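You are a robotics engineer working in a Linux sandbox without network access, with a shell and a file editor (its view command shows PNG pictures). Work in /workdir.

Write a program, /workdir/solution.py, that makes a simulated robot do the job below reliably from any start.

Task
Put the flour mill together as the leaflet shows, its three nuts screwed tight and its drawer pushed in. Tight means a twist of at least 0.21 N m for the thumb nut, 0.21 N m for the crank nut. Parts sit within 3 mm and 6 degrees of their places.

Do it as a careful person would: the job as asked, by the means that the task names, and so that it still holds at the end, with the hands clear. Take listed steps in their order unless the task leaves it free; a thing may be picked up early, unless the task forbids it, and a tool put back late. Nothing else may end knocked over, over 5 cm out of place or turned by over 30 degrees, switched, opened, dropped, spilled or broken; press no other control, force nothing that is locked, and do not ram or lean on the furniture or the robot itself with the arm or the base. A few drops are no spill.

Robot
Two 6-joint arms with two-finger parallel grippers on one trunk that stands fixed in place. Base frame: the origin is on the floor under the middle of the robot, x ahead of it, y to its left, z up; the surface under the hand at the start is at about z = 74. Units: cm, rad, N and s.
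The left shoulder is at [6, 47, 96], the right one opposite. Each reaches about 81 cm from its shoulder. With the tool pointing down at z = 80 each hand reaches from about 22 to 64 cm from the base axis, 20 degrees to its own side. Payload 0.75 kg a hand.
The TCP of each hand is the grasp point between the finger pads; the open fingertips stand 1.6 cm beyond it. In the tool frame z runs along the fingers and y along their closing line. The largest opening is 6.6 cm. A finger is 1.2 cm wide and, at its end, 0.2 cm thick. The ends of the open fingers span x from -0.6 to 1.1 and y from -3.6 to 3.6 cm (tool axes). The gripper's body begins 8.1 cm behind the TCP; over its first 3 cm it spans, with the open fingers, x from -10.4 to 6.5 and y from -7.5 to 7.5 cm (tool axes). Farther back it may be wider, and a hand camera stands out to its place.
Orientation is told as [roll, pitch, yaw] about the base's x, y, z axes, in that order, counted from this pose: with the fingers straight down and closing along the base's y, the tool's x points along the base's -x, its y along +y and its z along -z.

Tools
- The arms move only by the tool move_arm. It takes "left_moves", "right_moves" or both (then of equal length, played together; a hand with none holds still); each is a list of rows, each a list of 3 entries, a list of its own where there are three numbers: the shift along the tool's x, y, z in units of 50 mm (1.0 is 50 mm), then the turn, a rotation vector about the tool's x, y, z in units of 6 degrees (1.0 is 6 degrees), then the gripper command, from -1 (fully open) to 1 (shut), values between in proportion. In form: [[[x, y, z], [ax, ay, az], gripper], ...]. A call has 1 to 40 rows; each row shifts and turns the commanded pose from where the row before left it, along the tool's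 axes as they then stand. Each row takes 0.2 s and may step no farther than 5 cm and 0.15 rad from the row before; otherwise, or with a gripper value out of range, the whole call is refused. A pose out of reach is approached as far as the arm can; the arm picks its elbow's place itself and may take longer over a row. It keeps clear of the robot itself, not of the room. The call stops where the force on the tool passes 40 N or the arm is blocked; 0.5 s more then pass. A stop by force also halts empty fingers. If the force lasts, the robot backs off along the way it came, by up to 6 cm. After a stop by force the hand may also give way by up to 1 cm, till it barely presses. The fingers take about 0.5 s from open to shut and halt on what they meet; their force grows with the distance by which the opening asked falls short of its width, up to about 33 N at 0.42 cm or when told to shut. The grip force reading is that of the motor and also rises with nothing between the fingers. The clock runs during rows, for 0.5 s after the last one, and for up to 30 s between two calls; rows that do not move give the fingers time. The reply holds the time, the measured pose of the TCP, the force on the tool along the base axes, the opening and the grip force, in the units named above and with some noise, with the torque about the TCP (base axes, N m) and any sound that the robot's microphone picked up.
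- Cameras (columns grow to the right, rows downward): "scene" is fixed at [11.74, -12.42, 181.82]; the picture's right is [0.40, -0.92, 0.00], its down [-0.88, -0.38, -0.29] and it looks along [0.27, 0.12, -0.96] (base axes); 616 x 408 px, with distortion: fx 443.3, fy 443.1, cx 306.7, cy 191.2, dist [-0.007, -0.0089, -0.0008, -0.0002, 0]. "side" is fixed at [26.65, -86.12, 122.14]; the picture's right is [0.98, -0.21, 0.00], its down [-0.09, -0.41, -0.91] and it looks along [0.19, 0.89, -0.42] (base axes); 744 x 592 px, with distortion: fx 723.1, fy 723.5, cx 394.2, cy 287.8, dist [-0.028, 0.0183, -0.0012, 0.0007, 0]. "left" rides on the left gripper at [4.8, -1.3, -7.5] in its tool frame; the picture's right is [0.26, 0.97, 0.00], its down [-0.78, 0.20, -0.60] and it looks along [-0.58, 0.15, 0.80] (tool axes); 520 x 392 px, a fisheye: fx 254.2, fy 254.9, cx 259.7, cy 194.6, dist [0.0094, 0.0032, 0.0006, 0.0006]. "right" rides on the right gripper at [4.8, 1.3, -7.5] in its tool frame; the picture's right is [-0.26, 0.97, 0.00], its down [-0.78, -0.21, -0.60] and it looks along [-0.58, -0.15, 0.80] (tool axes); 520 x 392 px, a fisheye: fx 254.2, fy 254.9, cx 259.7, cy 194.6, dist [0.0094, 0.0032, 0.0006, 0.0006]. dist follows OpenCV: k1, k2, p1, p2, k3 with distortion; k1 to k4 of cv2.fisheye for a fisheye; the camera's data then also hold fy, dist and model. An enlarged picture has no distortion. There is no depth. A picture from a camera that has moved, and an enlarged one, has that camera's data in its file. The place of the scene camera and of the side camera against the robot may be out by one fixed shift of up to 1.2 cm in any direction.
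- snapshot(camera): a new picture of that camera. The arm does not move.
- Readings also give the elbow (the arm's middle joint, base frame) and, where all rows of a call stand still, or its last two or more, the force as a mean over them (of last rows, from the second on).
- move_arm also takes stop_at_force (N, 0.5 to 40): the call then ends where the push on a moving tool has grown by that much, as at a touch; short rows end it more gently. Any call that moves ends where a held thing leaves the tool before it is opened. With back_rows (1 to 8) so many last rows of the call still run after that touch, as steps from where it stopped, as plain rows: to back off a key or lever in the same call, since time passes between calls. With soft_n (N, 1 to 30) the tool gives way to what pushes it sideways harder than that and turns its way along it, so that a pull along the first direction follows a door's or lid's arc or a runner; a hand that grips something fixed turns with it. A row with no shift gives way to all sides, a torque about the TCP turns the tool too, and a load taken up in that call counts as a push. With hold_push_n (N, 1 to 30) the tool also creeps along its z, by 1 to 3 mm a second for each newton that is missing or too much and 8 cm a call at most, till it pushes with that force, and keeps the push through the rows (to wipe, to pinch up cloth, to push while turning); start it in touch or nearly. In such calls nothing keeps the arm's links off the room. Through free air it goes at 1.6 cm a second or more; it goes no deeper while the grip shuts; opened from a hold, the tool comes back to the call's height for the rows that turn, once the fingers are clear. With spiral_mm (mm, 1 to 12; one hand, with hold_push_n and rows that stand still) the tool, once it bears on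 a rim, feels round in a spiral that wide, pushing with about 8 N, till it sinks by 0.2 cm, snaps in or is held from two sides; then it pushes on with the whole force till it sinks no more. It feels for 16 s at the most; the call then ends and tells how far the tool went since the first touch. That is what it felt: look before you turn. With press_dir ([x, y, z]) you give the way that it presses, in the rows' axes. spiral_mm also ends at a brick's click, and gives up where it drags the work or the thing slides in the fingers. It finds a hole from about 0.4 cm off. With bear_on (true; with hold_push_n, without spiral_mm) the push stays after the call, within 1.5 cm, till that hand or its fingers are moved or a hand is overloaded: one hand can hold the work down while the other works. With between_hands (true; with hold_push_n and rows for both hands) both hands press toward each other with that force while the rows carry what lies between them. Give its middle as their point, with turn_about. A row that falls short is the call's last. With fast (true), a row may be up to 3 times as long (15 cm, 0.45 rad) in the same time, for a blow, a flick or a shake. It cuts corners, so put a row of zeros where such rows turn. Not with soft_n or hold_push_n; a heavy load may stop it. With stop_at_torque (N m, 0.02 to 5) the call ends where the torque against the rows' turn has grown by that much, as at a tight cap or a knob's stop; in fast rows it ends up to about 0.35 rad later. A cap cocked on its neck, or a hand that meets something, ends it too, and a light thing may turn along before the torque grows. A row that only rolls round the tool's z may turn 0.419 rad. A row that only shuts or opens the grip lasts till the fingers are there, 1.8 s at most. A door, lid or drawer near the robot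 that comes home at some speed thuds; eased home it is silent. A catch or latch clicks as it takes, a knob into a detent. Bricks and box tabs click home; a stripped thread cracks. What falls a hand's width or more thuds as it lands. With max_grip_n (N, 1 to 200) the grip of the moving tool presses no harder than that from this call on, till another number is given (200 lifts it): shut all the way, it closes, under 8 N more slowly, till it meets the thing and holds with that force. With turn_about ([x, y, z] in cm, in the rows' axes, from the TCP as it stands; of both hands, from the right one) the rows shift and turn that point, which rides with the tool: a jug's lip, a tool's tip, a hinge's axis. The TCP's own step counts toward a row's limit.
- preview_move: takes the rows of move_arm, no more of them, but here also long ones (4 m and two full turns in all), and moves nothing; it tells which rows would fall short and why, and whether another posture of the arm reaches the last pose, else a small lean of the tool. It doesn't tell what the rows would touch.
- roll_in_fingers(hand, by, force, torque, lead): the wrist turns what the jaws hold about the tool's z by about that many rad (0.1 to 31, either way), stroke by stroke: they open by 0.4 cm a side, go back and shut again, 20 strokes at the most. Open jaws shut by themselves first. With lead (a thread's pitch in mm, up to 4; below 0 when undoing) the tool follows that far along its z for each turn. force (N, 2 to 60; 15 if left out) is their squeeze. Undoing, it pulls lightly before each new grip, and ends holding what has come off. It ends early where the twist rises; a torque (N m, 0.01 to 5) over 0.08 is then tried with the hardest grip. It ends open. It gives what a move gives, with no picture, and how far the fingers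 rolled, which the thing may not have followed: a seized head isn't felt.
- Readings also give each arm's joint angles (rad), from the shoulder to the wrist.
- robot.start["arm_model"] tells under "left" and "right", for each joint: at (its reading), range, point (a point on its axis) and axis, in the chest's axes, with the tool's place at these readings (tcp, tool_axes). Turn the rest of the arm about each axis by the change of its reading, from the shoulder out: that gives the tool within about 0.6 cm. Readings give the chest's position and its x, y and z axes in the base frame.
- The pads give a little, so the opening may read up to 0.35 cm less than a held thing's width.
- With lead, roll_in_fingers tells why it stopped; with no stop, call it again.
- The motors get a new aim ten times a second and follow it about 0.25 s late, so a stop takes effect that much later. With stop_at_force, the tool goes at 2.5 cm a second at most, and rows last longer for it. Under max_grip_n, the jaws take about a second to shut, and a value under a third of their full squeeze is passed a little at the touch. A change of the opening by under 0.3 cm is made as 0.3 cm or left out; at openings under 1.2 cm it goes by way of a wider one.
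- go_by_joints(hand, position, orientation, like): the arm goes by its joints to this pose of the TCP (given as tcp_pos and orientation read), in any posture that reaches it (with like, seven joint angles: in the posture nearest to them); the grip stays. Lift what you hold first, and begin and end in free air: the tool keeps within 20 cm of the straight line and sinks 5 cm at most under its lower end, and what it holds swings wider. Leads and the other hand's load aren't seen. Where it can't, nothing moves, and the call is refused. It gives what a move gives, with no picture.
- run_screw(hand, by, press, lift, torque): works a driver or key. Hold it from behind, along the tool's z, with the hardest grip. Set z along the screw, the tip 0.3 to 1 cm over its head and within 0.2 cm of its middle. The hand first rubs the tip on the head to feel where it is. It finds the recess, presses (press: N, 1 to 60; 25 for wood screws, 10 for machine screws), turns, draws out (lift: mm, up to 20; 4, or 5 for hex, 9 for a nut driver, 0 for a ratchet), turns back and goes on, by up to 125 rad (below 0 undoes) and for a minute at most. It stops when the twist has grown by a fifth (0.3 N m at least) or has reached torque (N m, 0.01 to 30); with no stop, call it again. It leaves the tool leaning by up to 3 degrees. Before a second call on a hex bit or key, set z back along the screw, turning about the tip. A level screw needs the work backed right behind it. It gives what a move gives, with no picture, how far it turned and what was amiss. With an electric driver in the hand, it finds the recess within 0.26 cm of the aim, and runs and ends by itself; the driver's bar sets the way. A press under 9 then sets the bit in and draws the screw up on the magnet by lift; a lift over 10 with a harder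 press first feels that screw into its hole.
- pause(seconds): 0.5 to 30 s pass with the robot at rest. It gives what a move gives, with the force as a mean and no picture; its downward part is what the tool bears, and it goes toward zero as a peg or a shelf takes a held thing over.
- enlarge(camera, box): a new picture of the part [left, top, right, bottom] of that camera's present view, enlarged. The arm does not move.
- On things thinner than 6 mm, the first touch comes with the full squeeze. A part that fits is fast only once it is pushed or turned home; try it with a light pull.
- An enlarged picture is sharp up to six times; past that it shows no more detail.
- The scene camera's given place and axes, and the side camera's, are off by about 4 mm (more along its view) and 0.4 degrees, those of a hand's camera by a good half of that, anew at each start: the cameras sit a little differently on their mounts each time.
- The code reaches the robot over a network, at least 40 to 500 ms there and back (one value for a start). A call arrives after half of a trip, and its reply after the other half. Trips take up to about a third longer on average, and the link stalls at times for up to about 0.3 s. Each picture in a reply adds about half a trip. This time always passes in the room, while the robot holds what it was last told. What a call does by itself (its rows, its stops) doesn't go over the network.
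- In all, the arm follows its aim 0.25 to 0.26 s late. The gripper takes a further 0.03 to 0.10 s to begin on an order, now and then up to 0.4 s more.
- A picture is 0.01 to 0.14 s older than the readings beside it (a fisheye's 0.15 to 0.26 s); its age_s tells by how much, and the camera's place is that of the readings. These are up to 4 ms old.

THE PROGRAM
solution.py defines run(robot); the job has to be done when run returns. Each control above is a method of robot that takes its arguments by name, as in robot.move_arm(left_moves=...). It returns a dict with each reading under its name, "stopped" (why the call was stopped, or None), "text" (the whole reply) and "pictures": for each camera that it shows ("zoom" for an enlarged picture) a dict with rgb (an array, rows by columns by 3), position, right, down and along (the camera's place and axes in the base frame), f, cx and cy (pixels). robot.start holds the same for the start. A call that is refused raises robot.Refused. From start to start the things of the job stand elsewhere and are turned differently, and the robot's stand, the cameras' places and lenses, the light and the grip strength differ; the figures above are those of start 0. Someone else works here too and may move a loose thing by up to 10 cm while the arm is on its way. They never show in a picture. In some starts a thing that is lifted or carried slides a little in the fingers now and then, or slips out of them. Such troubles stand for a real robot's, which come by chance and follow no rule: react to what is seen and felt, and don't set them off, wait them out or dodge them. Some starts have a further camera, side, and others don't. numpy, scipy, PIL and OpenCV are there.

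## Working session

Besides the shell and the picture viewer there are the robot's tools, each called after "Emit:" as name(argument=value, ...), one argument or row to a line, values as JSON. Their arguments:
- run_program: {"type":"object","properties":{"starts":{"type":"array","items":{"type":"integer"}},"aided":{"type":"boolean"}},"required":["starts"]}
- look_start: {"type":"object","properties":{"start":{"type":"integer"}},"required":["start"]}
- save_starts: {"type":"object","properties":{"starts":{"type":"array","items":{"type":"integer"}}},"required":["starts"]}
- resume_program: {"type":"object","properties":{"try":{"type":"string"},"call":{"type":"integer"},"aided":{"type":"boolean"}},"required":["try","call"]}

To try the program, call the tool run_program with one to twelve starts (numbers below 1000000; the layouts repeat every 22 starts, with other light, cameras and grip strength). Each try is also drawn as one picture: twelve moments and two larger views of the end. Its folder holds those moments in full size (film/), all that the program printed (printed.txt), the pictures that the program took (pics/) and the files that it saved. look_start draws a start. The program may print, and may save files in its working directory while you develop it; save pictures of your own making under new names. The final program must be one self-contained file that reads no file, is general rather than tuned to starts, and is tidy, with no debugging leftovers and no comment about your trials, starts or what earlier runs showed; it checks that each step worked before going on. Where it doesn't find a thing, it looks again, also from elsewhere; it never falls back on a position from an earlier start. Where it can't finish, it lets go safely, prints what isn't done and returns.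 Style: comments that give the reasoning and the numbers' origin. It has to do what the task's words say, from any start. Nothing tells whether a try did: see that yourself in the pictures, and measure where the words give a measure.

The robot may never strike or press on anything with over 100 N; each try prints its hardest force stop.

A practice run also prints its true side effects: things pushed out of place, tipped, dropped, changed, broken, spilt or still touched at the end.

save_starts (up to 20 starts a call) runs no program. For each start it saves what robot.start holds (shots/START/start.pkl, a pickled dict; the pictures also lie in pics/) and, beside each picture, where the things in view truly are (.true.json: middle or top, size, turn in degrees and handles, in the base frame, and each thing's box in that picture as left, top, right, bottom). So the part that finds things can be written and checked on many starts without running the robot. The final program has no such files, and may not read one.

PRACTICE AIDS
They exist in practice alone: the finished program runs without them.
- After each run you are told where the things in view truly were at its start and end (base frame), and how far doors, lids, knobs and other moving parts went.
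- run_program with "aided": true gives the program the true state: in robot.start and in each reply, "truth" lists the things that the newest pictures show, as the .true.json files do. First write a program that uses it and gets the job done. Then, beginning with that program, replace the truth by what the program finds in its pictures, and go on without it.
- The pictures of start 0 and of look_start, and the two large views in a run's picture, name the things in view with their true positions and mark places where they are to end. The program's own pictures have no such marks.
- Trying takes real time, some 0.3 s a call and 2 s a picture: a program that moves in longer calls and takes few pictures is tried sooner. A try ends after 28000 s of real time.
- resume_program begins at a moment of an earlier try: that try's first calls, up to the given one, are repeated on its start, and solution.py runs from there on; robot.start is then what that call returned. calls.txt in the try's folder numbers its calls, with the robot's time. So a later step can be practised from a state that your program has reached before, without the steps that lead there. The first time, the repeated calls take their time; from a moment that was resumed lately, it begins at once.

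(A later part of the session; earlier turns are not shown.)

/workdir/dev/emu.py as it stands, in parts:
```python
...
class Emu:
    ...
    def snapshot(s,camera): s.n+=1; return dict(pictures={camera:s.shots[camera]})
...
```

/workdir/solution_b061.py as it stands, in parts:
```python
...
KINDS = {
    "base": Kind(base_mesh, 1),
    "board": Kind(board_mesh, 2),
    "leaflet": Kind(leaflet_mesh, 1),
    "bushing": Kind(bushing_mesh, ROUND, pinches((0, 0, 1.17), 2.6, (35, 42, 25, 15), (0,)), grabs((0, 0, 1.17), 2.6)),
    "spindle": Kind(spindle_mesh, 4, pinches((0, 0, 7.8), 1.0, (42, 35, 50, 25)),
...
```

```bash
cd /workdir; grep -n "def shut_on" -A22 src/*.py | cut -d- -f3- | head -40; grep -n "def close_in" -A16 src/*.py | cut -d- -f3-; grep -n "    def follow" -A48 src/50_arm.py; cat src/90_job.py | tail -75; ls runs/061_start180/pics | grep png | awk -F_ '$1>=700 && $1<=1010' | tr '\n' ' ' | sed 's/.png//g'
```

```text
src/80_hands.py:78:def shut_on(arm, thing, width):
    opening = arm.opening
    arm.grip(0)
    if not has_width(arm, width):
        arm.grip(opening)
        raise Trouble(f"the fingers missed the {thing.kind}")


def pick(world, arm, thing, hold, lift=LIFT):
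    reach_for(world, arm, thing, hold)
    shut_on(arm, thing, hold.width)
    thing.hang_on(arm)
    thing.loosen(SLID[0])
    arm.held, thing.not_at = thing, []
    start = arm.pose
    arm.follow(arm.line(shifted(start, lift), 0.6), free=False)
    if overload(arm.q, thing) and (arm.pose - start)[2, 3] < 0.4 * lift[2] - 0.2:     # the shoulder has stalled
        arm.reserve = max(overload(arm.q, thing) - 0.25, 0.01)
        arm.follow(arm.line(start, 0.6), free=False)
        let_go(world, arm, None)
        raise Trouble(f"the {thing.kind} is too heavy to lift that far out")
    if not world.look(arm.side, thing, slips(arm)):
        raise Trouble(f"the {thing.kind} is not seen in the hand")
src/80_hands.py:50:def close_in(arm, goal, within=0.1):
    for _ in range(4):
        way = arm.miss(goal, PAD)[:3]
        if norm(way) < within:
            break
        arm.inch(way, PAD)


def reach_for(world, arm, thing, hold):
    """Bring the open fingers around a thing."""
    arm.grip(hold.opening)
    travel(world, arm, backed(thing.pose @ hold.hand, HOVER))
    survey(world, arm)
    confirm(world, arm, thing, 1.5, may_hide=True)
    goal = thing.pose @ hold.hand
    if Space(world, arm, (thing,)).hand_room(goal, arm.need(goal), hold.opening, low=1.0) < 0.15:
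        raise Trouble(f"the {thing.kind} is nearer to its neighbours than it was")
249:    def follow(self, path, free=True, push=None, point=(0, 0, 0)):
250-        """Go along a list of angles, and push with this force (N, in the room's axes) at a point of the tool."""
251-        before, aims = self.q, self.aims_for(path)
252-        if push is not None:
253-            aims = [aim + push @ joint_slopes(q, point)[:3] / 100 / STIFFNESS for aim, q in zip(aims, path)]
254-        self.send(self.rows_to(aims))
255-        if free:
256-            self.learn(before, path[-1], 0.9)
257-
258-    def relax(self):
259-        """Take the push off, so that the hand does not spring forward as it opens."""
260-        self.send(self.rows_to([np.clip(self.aim, *(self.q + edge for edge in play(self.q)))]))
261-
262-    def rest(self):
263-        """Command the pose at which the arm stands, after a call that left its command unknown."""
264-        self.aim = self.q + np.mean(play(self.q), 0)
265-        T = shifted(chain(self.aim)[0], self.shoulder)
266-        a = self.aim * (-self.sign, 1, 1, -self.sign, 1, -self.sign)
267-        with contextlib.suppress(self.robot.Refused):     # then the next moves in free air tell the command
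268-            self.take(self.robot.go_by_joints(hand=self.side, position=T[:3, 3].tolist(), orientation=to_rpy(T),
269-                                              like=[a[0], a[1] - CROOK, 0.0, a[2] + CROOK, a[3], a[4], a[5]]))
270-
271-    def line(self, goal, step=1.0, start=None):
272-        """The angles along the straight way to a pose, `step` cm to a row."""
273-        start = self.pose if start is None else start
274-        whole = untwist(inverse(start) @ goal)
275-        n = int(max(norm(whole[:3]) / step, norm(whole[3:]) / (0.05 * step))) + 1
276-        return [self.need(between(start, goal, k / n)) for k in range(1, n + 1)]
277-
278-    def miss(self, goal, point):
279-        """How far a point of the tool, and the tool's axes, are from the goal; in the room's axes."""
280-        return np.concatenate([apply(goal, point) - apply(self.pose, point),
281-                               rot_vector(goal[:3, :3] @ self.pose[:3, :3].T)])
282-
283-    def shift_rows(self, steps):
284-        """Rows that shift the command by these steps in the room, and do not turn it."""
285-        T = chain(self.aim)[0]
286-        self.aim = unchain(shifted(T, np.sum(steps, 0)))[0]
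287-        return [self.row(step @ T[:3, :3]) for step in np.asarray(steps, float)]
288-
289-    def inch(self, way, point, free=True, lax=UP):
290-        """Move a point of the tool a short way, to about 0.3 mm; along the direction `lax` it matters less.
291-
292-        The robot takes turns of the tool in steps of 0.01 rad, which throws the joints off by a
293-        millimetre or two. So this only shifts the command, by what the joints' friction calls for.
294-        """
295-        before, weights = self.q, np.eye(3) - 0.65 * np.outer(lax, lax)
296-        least, most = play(before)
297-        J = joint_slopes(before, point)[:3]
    """Open an empty hand, and draw it back from whatever it is near."""
    if arm.opening == 0:
        arm.grip(arm.gap + 1.5)
    if Space(world, arm).hand_room(arm.pose, arm.q, arm.gap) < 1.0:
        arm.follow(arm.line(raised(backed(arm.pose, 3.0), 0.5), 0.6), free=False)


def free_hands(world, busy=None):
    """Set down what is still in a hand, other than the busy one, and draw the empty hands clear."""
    for arm in world.arms:
        if arm.held and not holds_still(world, arm):
            arm.held.hang_on(None)
            arm.held.known, arm.held.fell, arm.held = False, True, None
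        if not arm.held:
            get_clear(world, arm)
    for arm in world.arms:
        if arm.held and arm is not busy:
            lay_by(world, arm)


def keep_at(name, attempt, sort_out):
    for left in range(TRIES - 1, -1, -1):
        try:
            if left < TRIES - 1:
                sort_out()
            return attempt()
        except Trouble as trouble:
            if not left:
                raise
            print(f"{name}: {trouble}; trying again")


def prepare(world):
    """Fold the arms away, out of the cameras' view, and learn how the hands' cameras sit."""
    for arm in world.arms:
        arm.rest()
        arm.follow(joint_line(arm.q, arm.need(rest_pose(arm))))     # up and outward, over everything
        world.set_camera(arm)


def leave(world):
    """Set down whatever is still in a hand, and take the hands away."""
    with contextlib.suppress(Trouble):
        free_hands(world)
    for arm in world.arms:
        with contextlib.suppress(Trouble):
            if not arm.held:
                park(world, arm)


def run(robot):
    world, to_do = World(robot), list(STEPS)

    def all_clear():
        free_hands(world)
        take_stock(world)

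    try:
        prepare(world)
        keep_at("kit", lambda: (find_all(world), get_bearings(world)), all_clear)
        try:
            keep_at("base", lambda: place_base(world), all_clear)
        except Trouble as trouble:     # the job may still be done where it stands
            print(f"base: {trouble}; it stays where it is")
            all_clear()
        while to_do:
            note('#####', to_do[0].name, world)
            fitting = Fitting(world, to_do[0])
            keep_at(to_do[0].name, fitting.attempt, fitting.sort_out)
            to_do.pop(0)
        keep_at("crank", lambda: turn_crank(world, world.all("crank")[0], 0.0, 2.5 * DEG), all_clear)
        print("The mill is put together.")
    except Trouble as trouble:
        print(f"Stopped: {trouble}. Not done: {', '.join(step.name for step in to_do) or 'aligning the crank'}.")
    leave(world)
1003_zoom 1007_left 1008_zoom 708_zoom 712_left 713_zoom 716_zoom 722_zoom 725_left 726_zoom 730_zoom 740_zoom 747_right 748_zoom 755_zoom 768_zoom 784_zoom 797_zoom 812_zoom 822_zoom 832_zoom 845_zoom 856_zoom 868_zoom 878_zoom 889_zoom 900_zoom 909_zoom 920_zoom 929_zoom 936_zoom 940_right 941_zoom 944_zoom 950_right 953_right 954_right 963_zoom 964_zoom 970_left 971_zoom 974_zoom 981_left 984_left 985_left 989_left 993_left 
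```

```bash
cd /workdir; python3 - <<'E'
L=[l.split() for l in open('/workdir/runs/061_start180/calls.txt')]
prev=0;out=[]
for n,t,_,name in (l[:4] for l in L):
    t=float(t)
    if 440<=int(n)<=700: out.append(f"{n}{name[0]}{t-prev:.1f}"+("\n" if name[0]=='e' else ''))
    prev=t
print(' '.join(out))
E
ls runs/061_start180/pics | grep png | awk -F_ '$1>=440 && $1<=700' | tr '\n' ' ' | sed 's/.png//g'; sed -n '/    def send/,/    def follow/p' src/50_arm.py | head -90
```

```text
440e0.2
 441m1.1 442m0.9 443m1.1 444m1.0 445m1.0 446m1.1 447m0.9 448m1.7 449m2.0 450p1.1 451e0.3
 452m2.1 453m5.4 454p1.1 455s0.2 456e0.5
 457m1.7 458p1.2 459e0.2
 460m1.5 461m1.2 462m1.3 463m1.7 464p1.2 465e0.2
 466m5.8 467p1.2 468s0.2 469e0.5
 470m1.6 471m0.9 472p1.2 473e0.2
 474m1.4 475m0.9 476m0.9 477m0.9 478m0.9 479m1.2 480m2.1 481m1.9 482p1.3 483e0.2
 484m1.5 485m2.9 486p1.2 487s0.2 488e0.5
 489m2.3 490m2.0 491m1.9 492m2.0 493m3.9 494p1.3 495e0.2
 496m1.6 497m3.9 498m1.6 499m3.9 500m1.3 501m3.9 502m1.3 503m3.9 504p1.2 505e0.2
 506m1.6 507m4.0 508m1.2 509m4.0 510m1.3 511m4.0 512m1.3 513m3.9 514p1.3 515e0.2
 516m1.6 517m3.9 518m1.3 519m4.0 520m1.3 521m4.2 522m1.3 523m3.9 524p1.2 525e0.2
 526m1.8 527m0.9 528m0.9 529m1.3 530m4.1 531m1.3 532m3.9 533m1.3 534m3.9 535m1.4 536m3.9 537p1.2 538e0.2
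 539m1.7 540m3.9 541m1.3 542m3.9 543m1.3 544m3.9 545m1.5 546m3.9 547p1.3 548e0.1
 549m1.8 550m3.9 551m1.4 552m3.9 553m1.3 554m3.9 555m1.5 556m3.9 557p1.2 558e0.2
 559m1.6 560m4.0 561m1.3 562m3.9 563m1.3 564m4.0 565m1.3 566m3.9 567p1.2 568e0.2
 569m1.7 570m3.9 571m1.3 572m4.0 573p1.2 574e0.2
 575m1.7 576m1.9 577m1.9 578m1.9 579m1.5 580m3.9 581p1.2 582e0.3
 583m1.6 584m1.9 585m2.2 586m2.0 587m1.3 588m3.9 589p1.2 590e0.2
 591m1.7 592m1.9 593m1.9 594m1.9 595m1.5 596m4.0 597p1.1 598e0.3
 599m1.3 600m1.3 601m1.9 602m2.0 603m1.9 604m1.5 605m3.9 606p1.2 607e0.2
 608m1.6 609m1.9 610m1.9 611m1.9 612m1.3 613m4.0 614p1.2 615e0.2
 616m1.5 617m2.0 618m1.9 619m1.6 620g0.9 621m1.3 622m4.2 623p1.2 624e0.2
 625m1.6 626m1.9 627m2.0 628m1.7 629g0.9 630m1.3 631m4.2 632p1.2 633e0.2
 634m1.8 635m1.3 636m1.9 637m1.9 638m1.9 639g0.9 640m1.3 641m4.0 642p1.2 643e0.2
 644m1.5 645m1.9 646m1.9 647m1.8 648g0.9 649m1.3 650m1.9 651p1.2 652e0.2
 653m1.9 654m7.0 655p1.2 656s0.2 657e0.6
 658m1.8 659p1.2 660e0.2
 661m1.5 662m1.1 663m1.3 664m1.9 665p1.2 666e0.2
 667m3.6 668p1.2 669s0.2 670e0.6
 671m1.6 672m0.9 673p1.2 674e0.2
 675m1.2 676m0.9 677m0.9 678m0.9 679m5.5 680m0.9 681m2.2 682m1.9 683p1.2 684e0.2
 685m6.3 686m1.3 687m5.7 688p1.2 689p1.2 690s0.2 691e0.5
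 692m2.1 693m1.7 694m1.7 695m1.8 696m3.5 697p1.2 698e0.2
 699m1.4 700m1.4
443_zoom 456_zoom 461_left 462_zoom 465_zoom 471_zoom 474_left 475_zoom 479_zoom 487_zoom 498_zoom 502_left 503_zoom 506_zoom 512_zoom 516_left 517_zoom 521_zoom 531_zoom 535_left 536_zoom 544_zoom 554_zoom 565_zoom 575_zoom 589_zoom 600_zoom 610_zoom 621_zoom 627_zoom 635_zoom 643_zoom 652_zoom 661_zoom 669_zoom 679_zoom 688_zoom 698_zoom     def send(self, rows, **options):
        self.moving = True
        for first in range(0, len(rows), 40):
            try:
                self.take(self.robot.move_arm(**{self.side + "_moves": rows[first:first + 40]}, **options))
                why = self.reply["stopped"]
            except self.robot.Refused as refusal:
                why = f"refused, {refusal}"
            if why:
                self.rest()
                raise Trouble(f"the {self.side} arm was stopped: {why}")

    def settle(self):
        """A picture is up to 0.26 s older than its readings, so the arm has to have stood for that long."""
        if self.moving:
            self.moving = False
            self.take(self.robot.pause(seconds=0.5))
            self.loosen(sigmas(0.02, 0.05))

    def learn(self, before, expected, share):
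        """In free air, joints that end elsewhere than expected tell where their motors truly aim."""
        self.aim = self.aim + share * (expected != before) * (self.q - expected)
        self.aim = np.clip(self.aim, *(self.q + edge for edge in play(self.q)))

    def follow(self, path, free=True, push=None, point=(0, 0, 0)):
```

```bash
cd /workdir; cp solution_b061.py dev/b061.py; cat > solution.py <<'E'
import sys; sys.path.insert(0,'/workdir/dev')
import numpy as np
import b061 as S
from scipy.spatial.transform import Rotation as Ro
def run(robot):
    r=robot.start
    side=min(('left','right'),key=lambda s:r[s+'_finger_gap'])
    Rof=lambda r:Ro.from_euler('xyz',r[side+'_orientation']).as_matrix()@np.diag([-1.,1,-1])
    up=Rof(r).T@np.array([0,0,1.])
    hold=max(S.KINDS['thumb nut'].holds,key=lambda h:h.hand[2,:3]@up)
    H=np.linalg.inv(hold.hand); axis=H[:3,2]; o=H[:3,3]; p=o-axis*(o@axis)
    print(side,'up',up.round(2),'axis',axis.round(2),'p',p.round(2),'gap',r[side+'_finger_gap'],'opening',hold.opening,'tcp',r[side+'_tcp_pos'])
    def nut():
        t=robot.snapshot(camera=side).get('truth',[])
        return [{k:v for k,v in x.items() if k not in('box','size','name','handles')} for x in t if 'thumb' in str(x.get('name',x))][:2]
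    def turn(deg,g):
        n=int(abs(deg)/7)+1
        return robot.move_arm(**{side+'_moves':[[[0,0,0],(axis*deg/n/6).tolist(),g]]*n},turn_about=p.tolist())
    def show(tag,r): print(tag,'Mz',r[side+'_moment'][2],'gap',r[side+'_finger_gap'],'yaw %.1f'%np.degrees(np.arctan2(*Rof(r)[1::-1,1])),'F',r[side+'_ft_force'],r.get('stopped'))
    show('start',r); print(nut())
    g=1-2*hold.opening/6.6; done=0
    for k in range(6):
        r=turn(-12,1); done+=12; show(f'grip {done}',r)
        if k%2: print('   ',nut())
        if r['stopped']: break
    robot.move_arm(**{side+'_moves':[[[0,0,0],[0,0,0],g]]*3})
    turn(done,g)
    for k in range(done//12): show(f'idle {12*k+12}',turn(-12,g))
    print('   ',nut())
E
```

```text
(no output)
```

Emit:
resume_program(
  try="061_start180",
  call=644,
  aided=true,
)

```text
start 180: the program ran to its end; ended at 1003 s after 19 calls; force stops 0; side effects: fm nut1 is still touched; picture: runs/062_start180/film.png
truly, at the start (base frame, cm): flour mill base middle [51.4, 9.4, 83.5], turned -93.0 degrees; flour drawer middle [37.8, -22.0, 76.2], turned 23.0 degrees; bushing middle [45.3, 47.7, 76.9], turned -88.0 degrees; bushing middle [45.5, 41.8, 76.9], turned -88.0 degrees; spindle middle [52.9, 32.1, 82.1], turned -88.0 degrees; cone burr middle [45.3, 34.2, 77.6], turned -88.0 degrees; burr housing middle [38.1, 6.1, 76.3], turned -101.0 degrees; hopper middle [51.8, -16.7, 76.6], turned 25.0 degrees; spacer middle [52.8, 48.1, 80.4], turned -88.0 degrees; spacer middle [53.0, 42.1, 80.4], turned -88.0 degrees; bridge bar middle [38.0, 41.4, 77.2], turned -88.0 degrees; crank middle [40.4, -39.9, 76.9], turned 50.0 degrees; thumb nut middle [39.4, -9.8, 74.7], turned 86.0 degrees; thumb nut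 middle [45.9, 21.5, 74.7], turned 80.0 degrees; crank nut middle [39.0, 29.5, 77.3], turned 92.0 degrees; mill parts board middle [45.6, 38.8, 76.0], turned -88.0 degrees
truly, at the end (base frame, cm): flour mill base middle [50.1, 6.2, 83.5], turned -105.0 degrees; flour drawer middle [37.8, -22.0, 76.2], turned 23.0 degrees; bushing middle [50.1, 6.2, 80.7], turned -13.0 degrees; bushing middle [50.2, 6.2, 91.3], turned 130.0 degrees; spindle middle [50.2, 6.1, 87.6], turned -129.0 degrees; cone burr middle [50.2, 6.1, 83.8], turned 141.0 degrees; burr housing middle [50.1, 6.1, 83.1], turned -105.0 degrees; hopper middle [50.1, 6.1, 87.3], turned 72.0 degrees; spacer middle [51.6, 11.6, 86.0], turned 89.0 degrees; spacer middle [48.7, 0.7, 86.0], turned 165.0 degrees; bridge bar middle [50.2, 6.2, 90.9], turned -105.0 degrees; crank middle [40.4, -39.9, 76.9], turned 50.0 degrees; thumb nut middle [39.4, -9.8, 74.7], turned 86.0 degrees; thumb nut middle [51.6, 11.6, 92.1], turned -27.0 degrees; crank nut middle [39.0, 29.5, 77.3], turned 92.0 degrees; pusher middle [41.1, -53.8, 79.6], turned -90.0 degrees
right up [-0.    0.04 -1.  ] axis [-0.26  0.   -0.97] p [ 0.18  0.   -0.05] gap 1.99 opening 4.2 tcp [21.76, -50.11, 107.62]
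start Mz 0.0 gap 1.99 yaw 81.3 F [0.7, 0.8, 0.4] None
[{'centre': [39.4, -9.8, 74.7], 'yaw': 86.0, 'tilt': 0, 'foot_top_z': [74.0, 75.5]}, {'centre': [51.5, 11.6, 92.1], 'yaw': -27.0, 'tilt': 0, 'foot_top_z': [91.4, 92.9]}]
grip 12 Mz 0.0 gap 0.0 yaw 69.7 F [1.0, -0.8, 1.1] None
grip 24 Mz 0.03 gap 0.0 yaw 58.2 F [-1.8, 0.0, -3.5] None
    [{'centre': [39.4, -9.8, 74.7], 'yaw': 86.0, 'tilt': 0, 'foot_top_z': [74.0, 75.5]}, {'centre': [51.6, 11.6, 92.1], 'yaw': -27.0, 'tilt': 0, 'foot_top_z': [91.4, 92.9]}]
grip 36 Mz 0.03 gap 0.0 yaw 46.6 F [-2.2, -0.2, -4.0] None
grip 48 Mz 0.03 gap 0.0 yaw 34.5 F [-2.9, -0.5, -4.6] None
    [{'centre': [39.4, -9.8, 74.7], 'yaw': 86.0, 'tilt': 0, 'foot_top_z': [74.0, 75.5]}, {'centre': [51.6, 11.6, 92.1], 'yaw': -27.0, 'tilt': 0, 'foot_top_z': [91.4, 92.9]}]
grip 60 Mz 0.07 gap 0.0 yaw 22.8 F [-2.6, 0.1, -3.8] None
grip 72 Mz 0.04 gap 0.0 yaw 10.6 F [-3.4, -1.0, -4.3] None
    [{'centre': [39.4, -9.8, 74.7], 'yaw': 86.0, 'tilt': 0, 'foot_top_z': [74.0, 75.5]}, {'centre': [51.6, 11.6, 92.1], 'yaw': -27.0, 'tilt': 0, 'foot_top_z': [91.4, 92.9]}]
idle 12 Mz 0.0 gap 4.2 yaw 69.7 F [1.1, -0.8, 1.3] None
idle 24 Mz 0.02 gap 4.2 yaw 58.2 F [-1.6, 0.6, -1.6] None
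idle 36 Mz 0.05 gap 4.2 yaw 46.3 F [-2.1, -0.1, -4.2] None
idle 48 Mz 0.03 gap 4.2 yaw 34.6 F [-3.4, 0.1, -4.2] None
idle 60 Mz 0.05 gap 4.2 yaw 22.7 F [-3.4, -0.6, -4.7] None
idle 72 Mz 0.03 gap 4.2 yaw 10.6 F [-2.9, -0.5, -4.7] None
    [{'centre': [39.4, -9.8, 74.7], 'yaw': 86.0, 'tilt': 0, 'foot_top_z': [74.0, 75.5]}, {'centre': [51.6, 11.6, 92.1], 'yaw': -27.0, 'tilt': 0, 'foot_top_z': [91.4, 92.9]}]
```

```bash
cd /workdir; cp solution.py dev/probe180.py; cp solution_b061.py solution.py; cat $(ls -d runs/062* | head -1)/printed.txt | cut -c1-330
```

```text
right up [-0.    0.04 -1.  ] axis [-0.26  0.   -0.97] p [ 0.18  0.   -0.05] gap 1.99 opening 4.2 tcp [21.76, -50.11, 107.62]
start Mz 0.0 gap 1.99 yaw 81.3 F [0.7, 0.8, 0.4] None
[{'centre': [39.4, -9.8, 74.7], 'yaw': 86.0, 'tilt': 0, 'foot_top_z': [74.0, 75.5]}, {'centre': [51.5, 11.6, 92.1], 'yaw': -27.0, 'tilt': 0, 'foot_top_z': [91.4, 92.9]}]
grip 12 Mz 0.0 gap 0.0 yaw 69.7 F [1.0, -0.8, 1.1] None
grip 24 Mz 0.03 gap 0.0 yaw 58.2 F [-1.8, 0.0, -3.5] None
    [{'centre': [39.4, -9.8, 74.7], 'yaw': 86.0, 'tilt': 0, 'foot_top_z': [74.0, 75.5]}, {'centre': [51.6, 11.6, 92.1], 'yaw': -27.0, 'tilt': 0, 'foot_top_z': [91.4, 92.9]}]
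grip 36 Mz 0.03 gap 0.0 yaw 46.6 F [-2.2, -0.2, -4.0] None
grip 48 Mz 0.03 gap 0.0 yaw 34.5 F [-2.9, -0.5, -4.6] None
    [{'centre': [39.4, -9.8, 74.7], 'yaw': 86.0, 'tilt': 0, 'foot_top_z': [74.0, 75.5]}, {'centre': [51.6, 11.6, 92.1], 'yaw': -27.0, 'tilt': 0, 'foot_top_z': [91.4, 92.9]}]
grip 60 Mz 0.07 gap 0.0 yaw 22.8 F [-2.6, 0.1, -3.8] None
grip 72 Mz 0.04 gap 0.0 yaw 10.6 F [-3.4, -1.0, -4.3] None
    [{'centre': [39.4, -9.8, 74.7], 'yaw': 86.0, 'tilt': 0, 'foot_top_z': [74.0, 75.5]}, {'centre': [51.6, 11.6, 92.1], 'yaw': -27.0, 'tilt': 0, 'foot_top_z': [91.4, 92.9]}]
idle 12 Mz 0.0 gap 4.2 yaw 69.7 F [1.1, -0.8, 1.3] None
idle 24 Mz 0.02 gap 4.2 yaw 58.2 F [-1.6, 0.6, -1.6] None
idle 36 Mz 0.05 gap 4.2 yaw 46.3 F [-2.1, -0.1, -4.2] None
idle 48 Mz 0.03 gap 4.2 yaw 34.6 F [-3.4, 0.1, -4.2] None
idle 60 Mz 0.05 gap 4.2 yaw 22.7 F [-3.4, -0.6, -4.7] None
idle 72 Mz 0.03 gap 4.2 yaw 10.6 F [-2.9, -0.5, -4.7] None
    [{'centre': [39.4, -9.8, 74.7], 'yaw': 86.0, 'tilt': 0, 'foot_top_z': [74.0, 75.5]}, {'centre': [51.6, 11.6, 92.1], 'yaw': -27.0, 'tilt': 0, 'foot_top_z': [91.4, 92.9]}]
```

```bash
cd /workdir; cmp solution.py solution_b061.py && echo "solution.py = b061"
```

```text
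solution.py = b061
```

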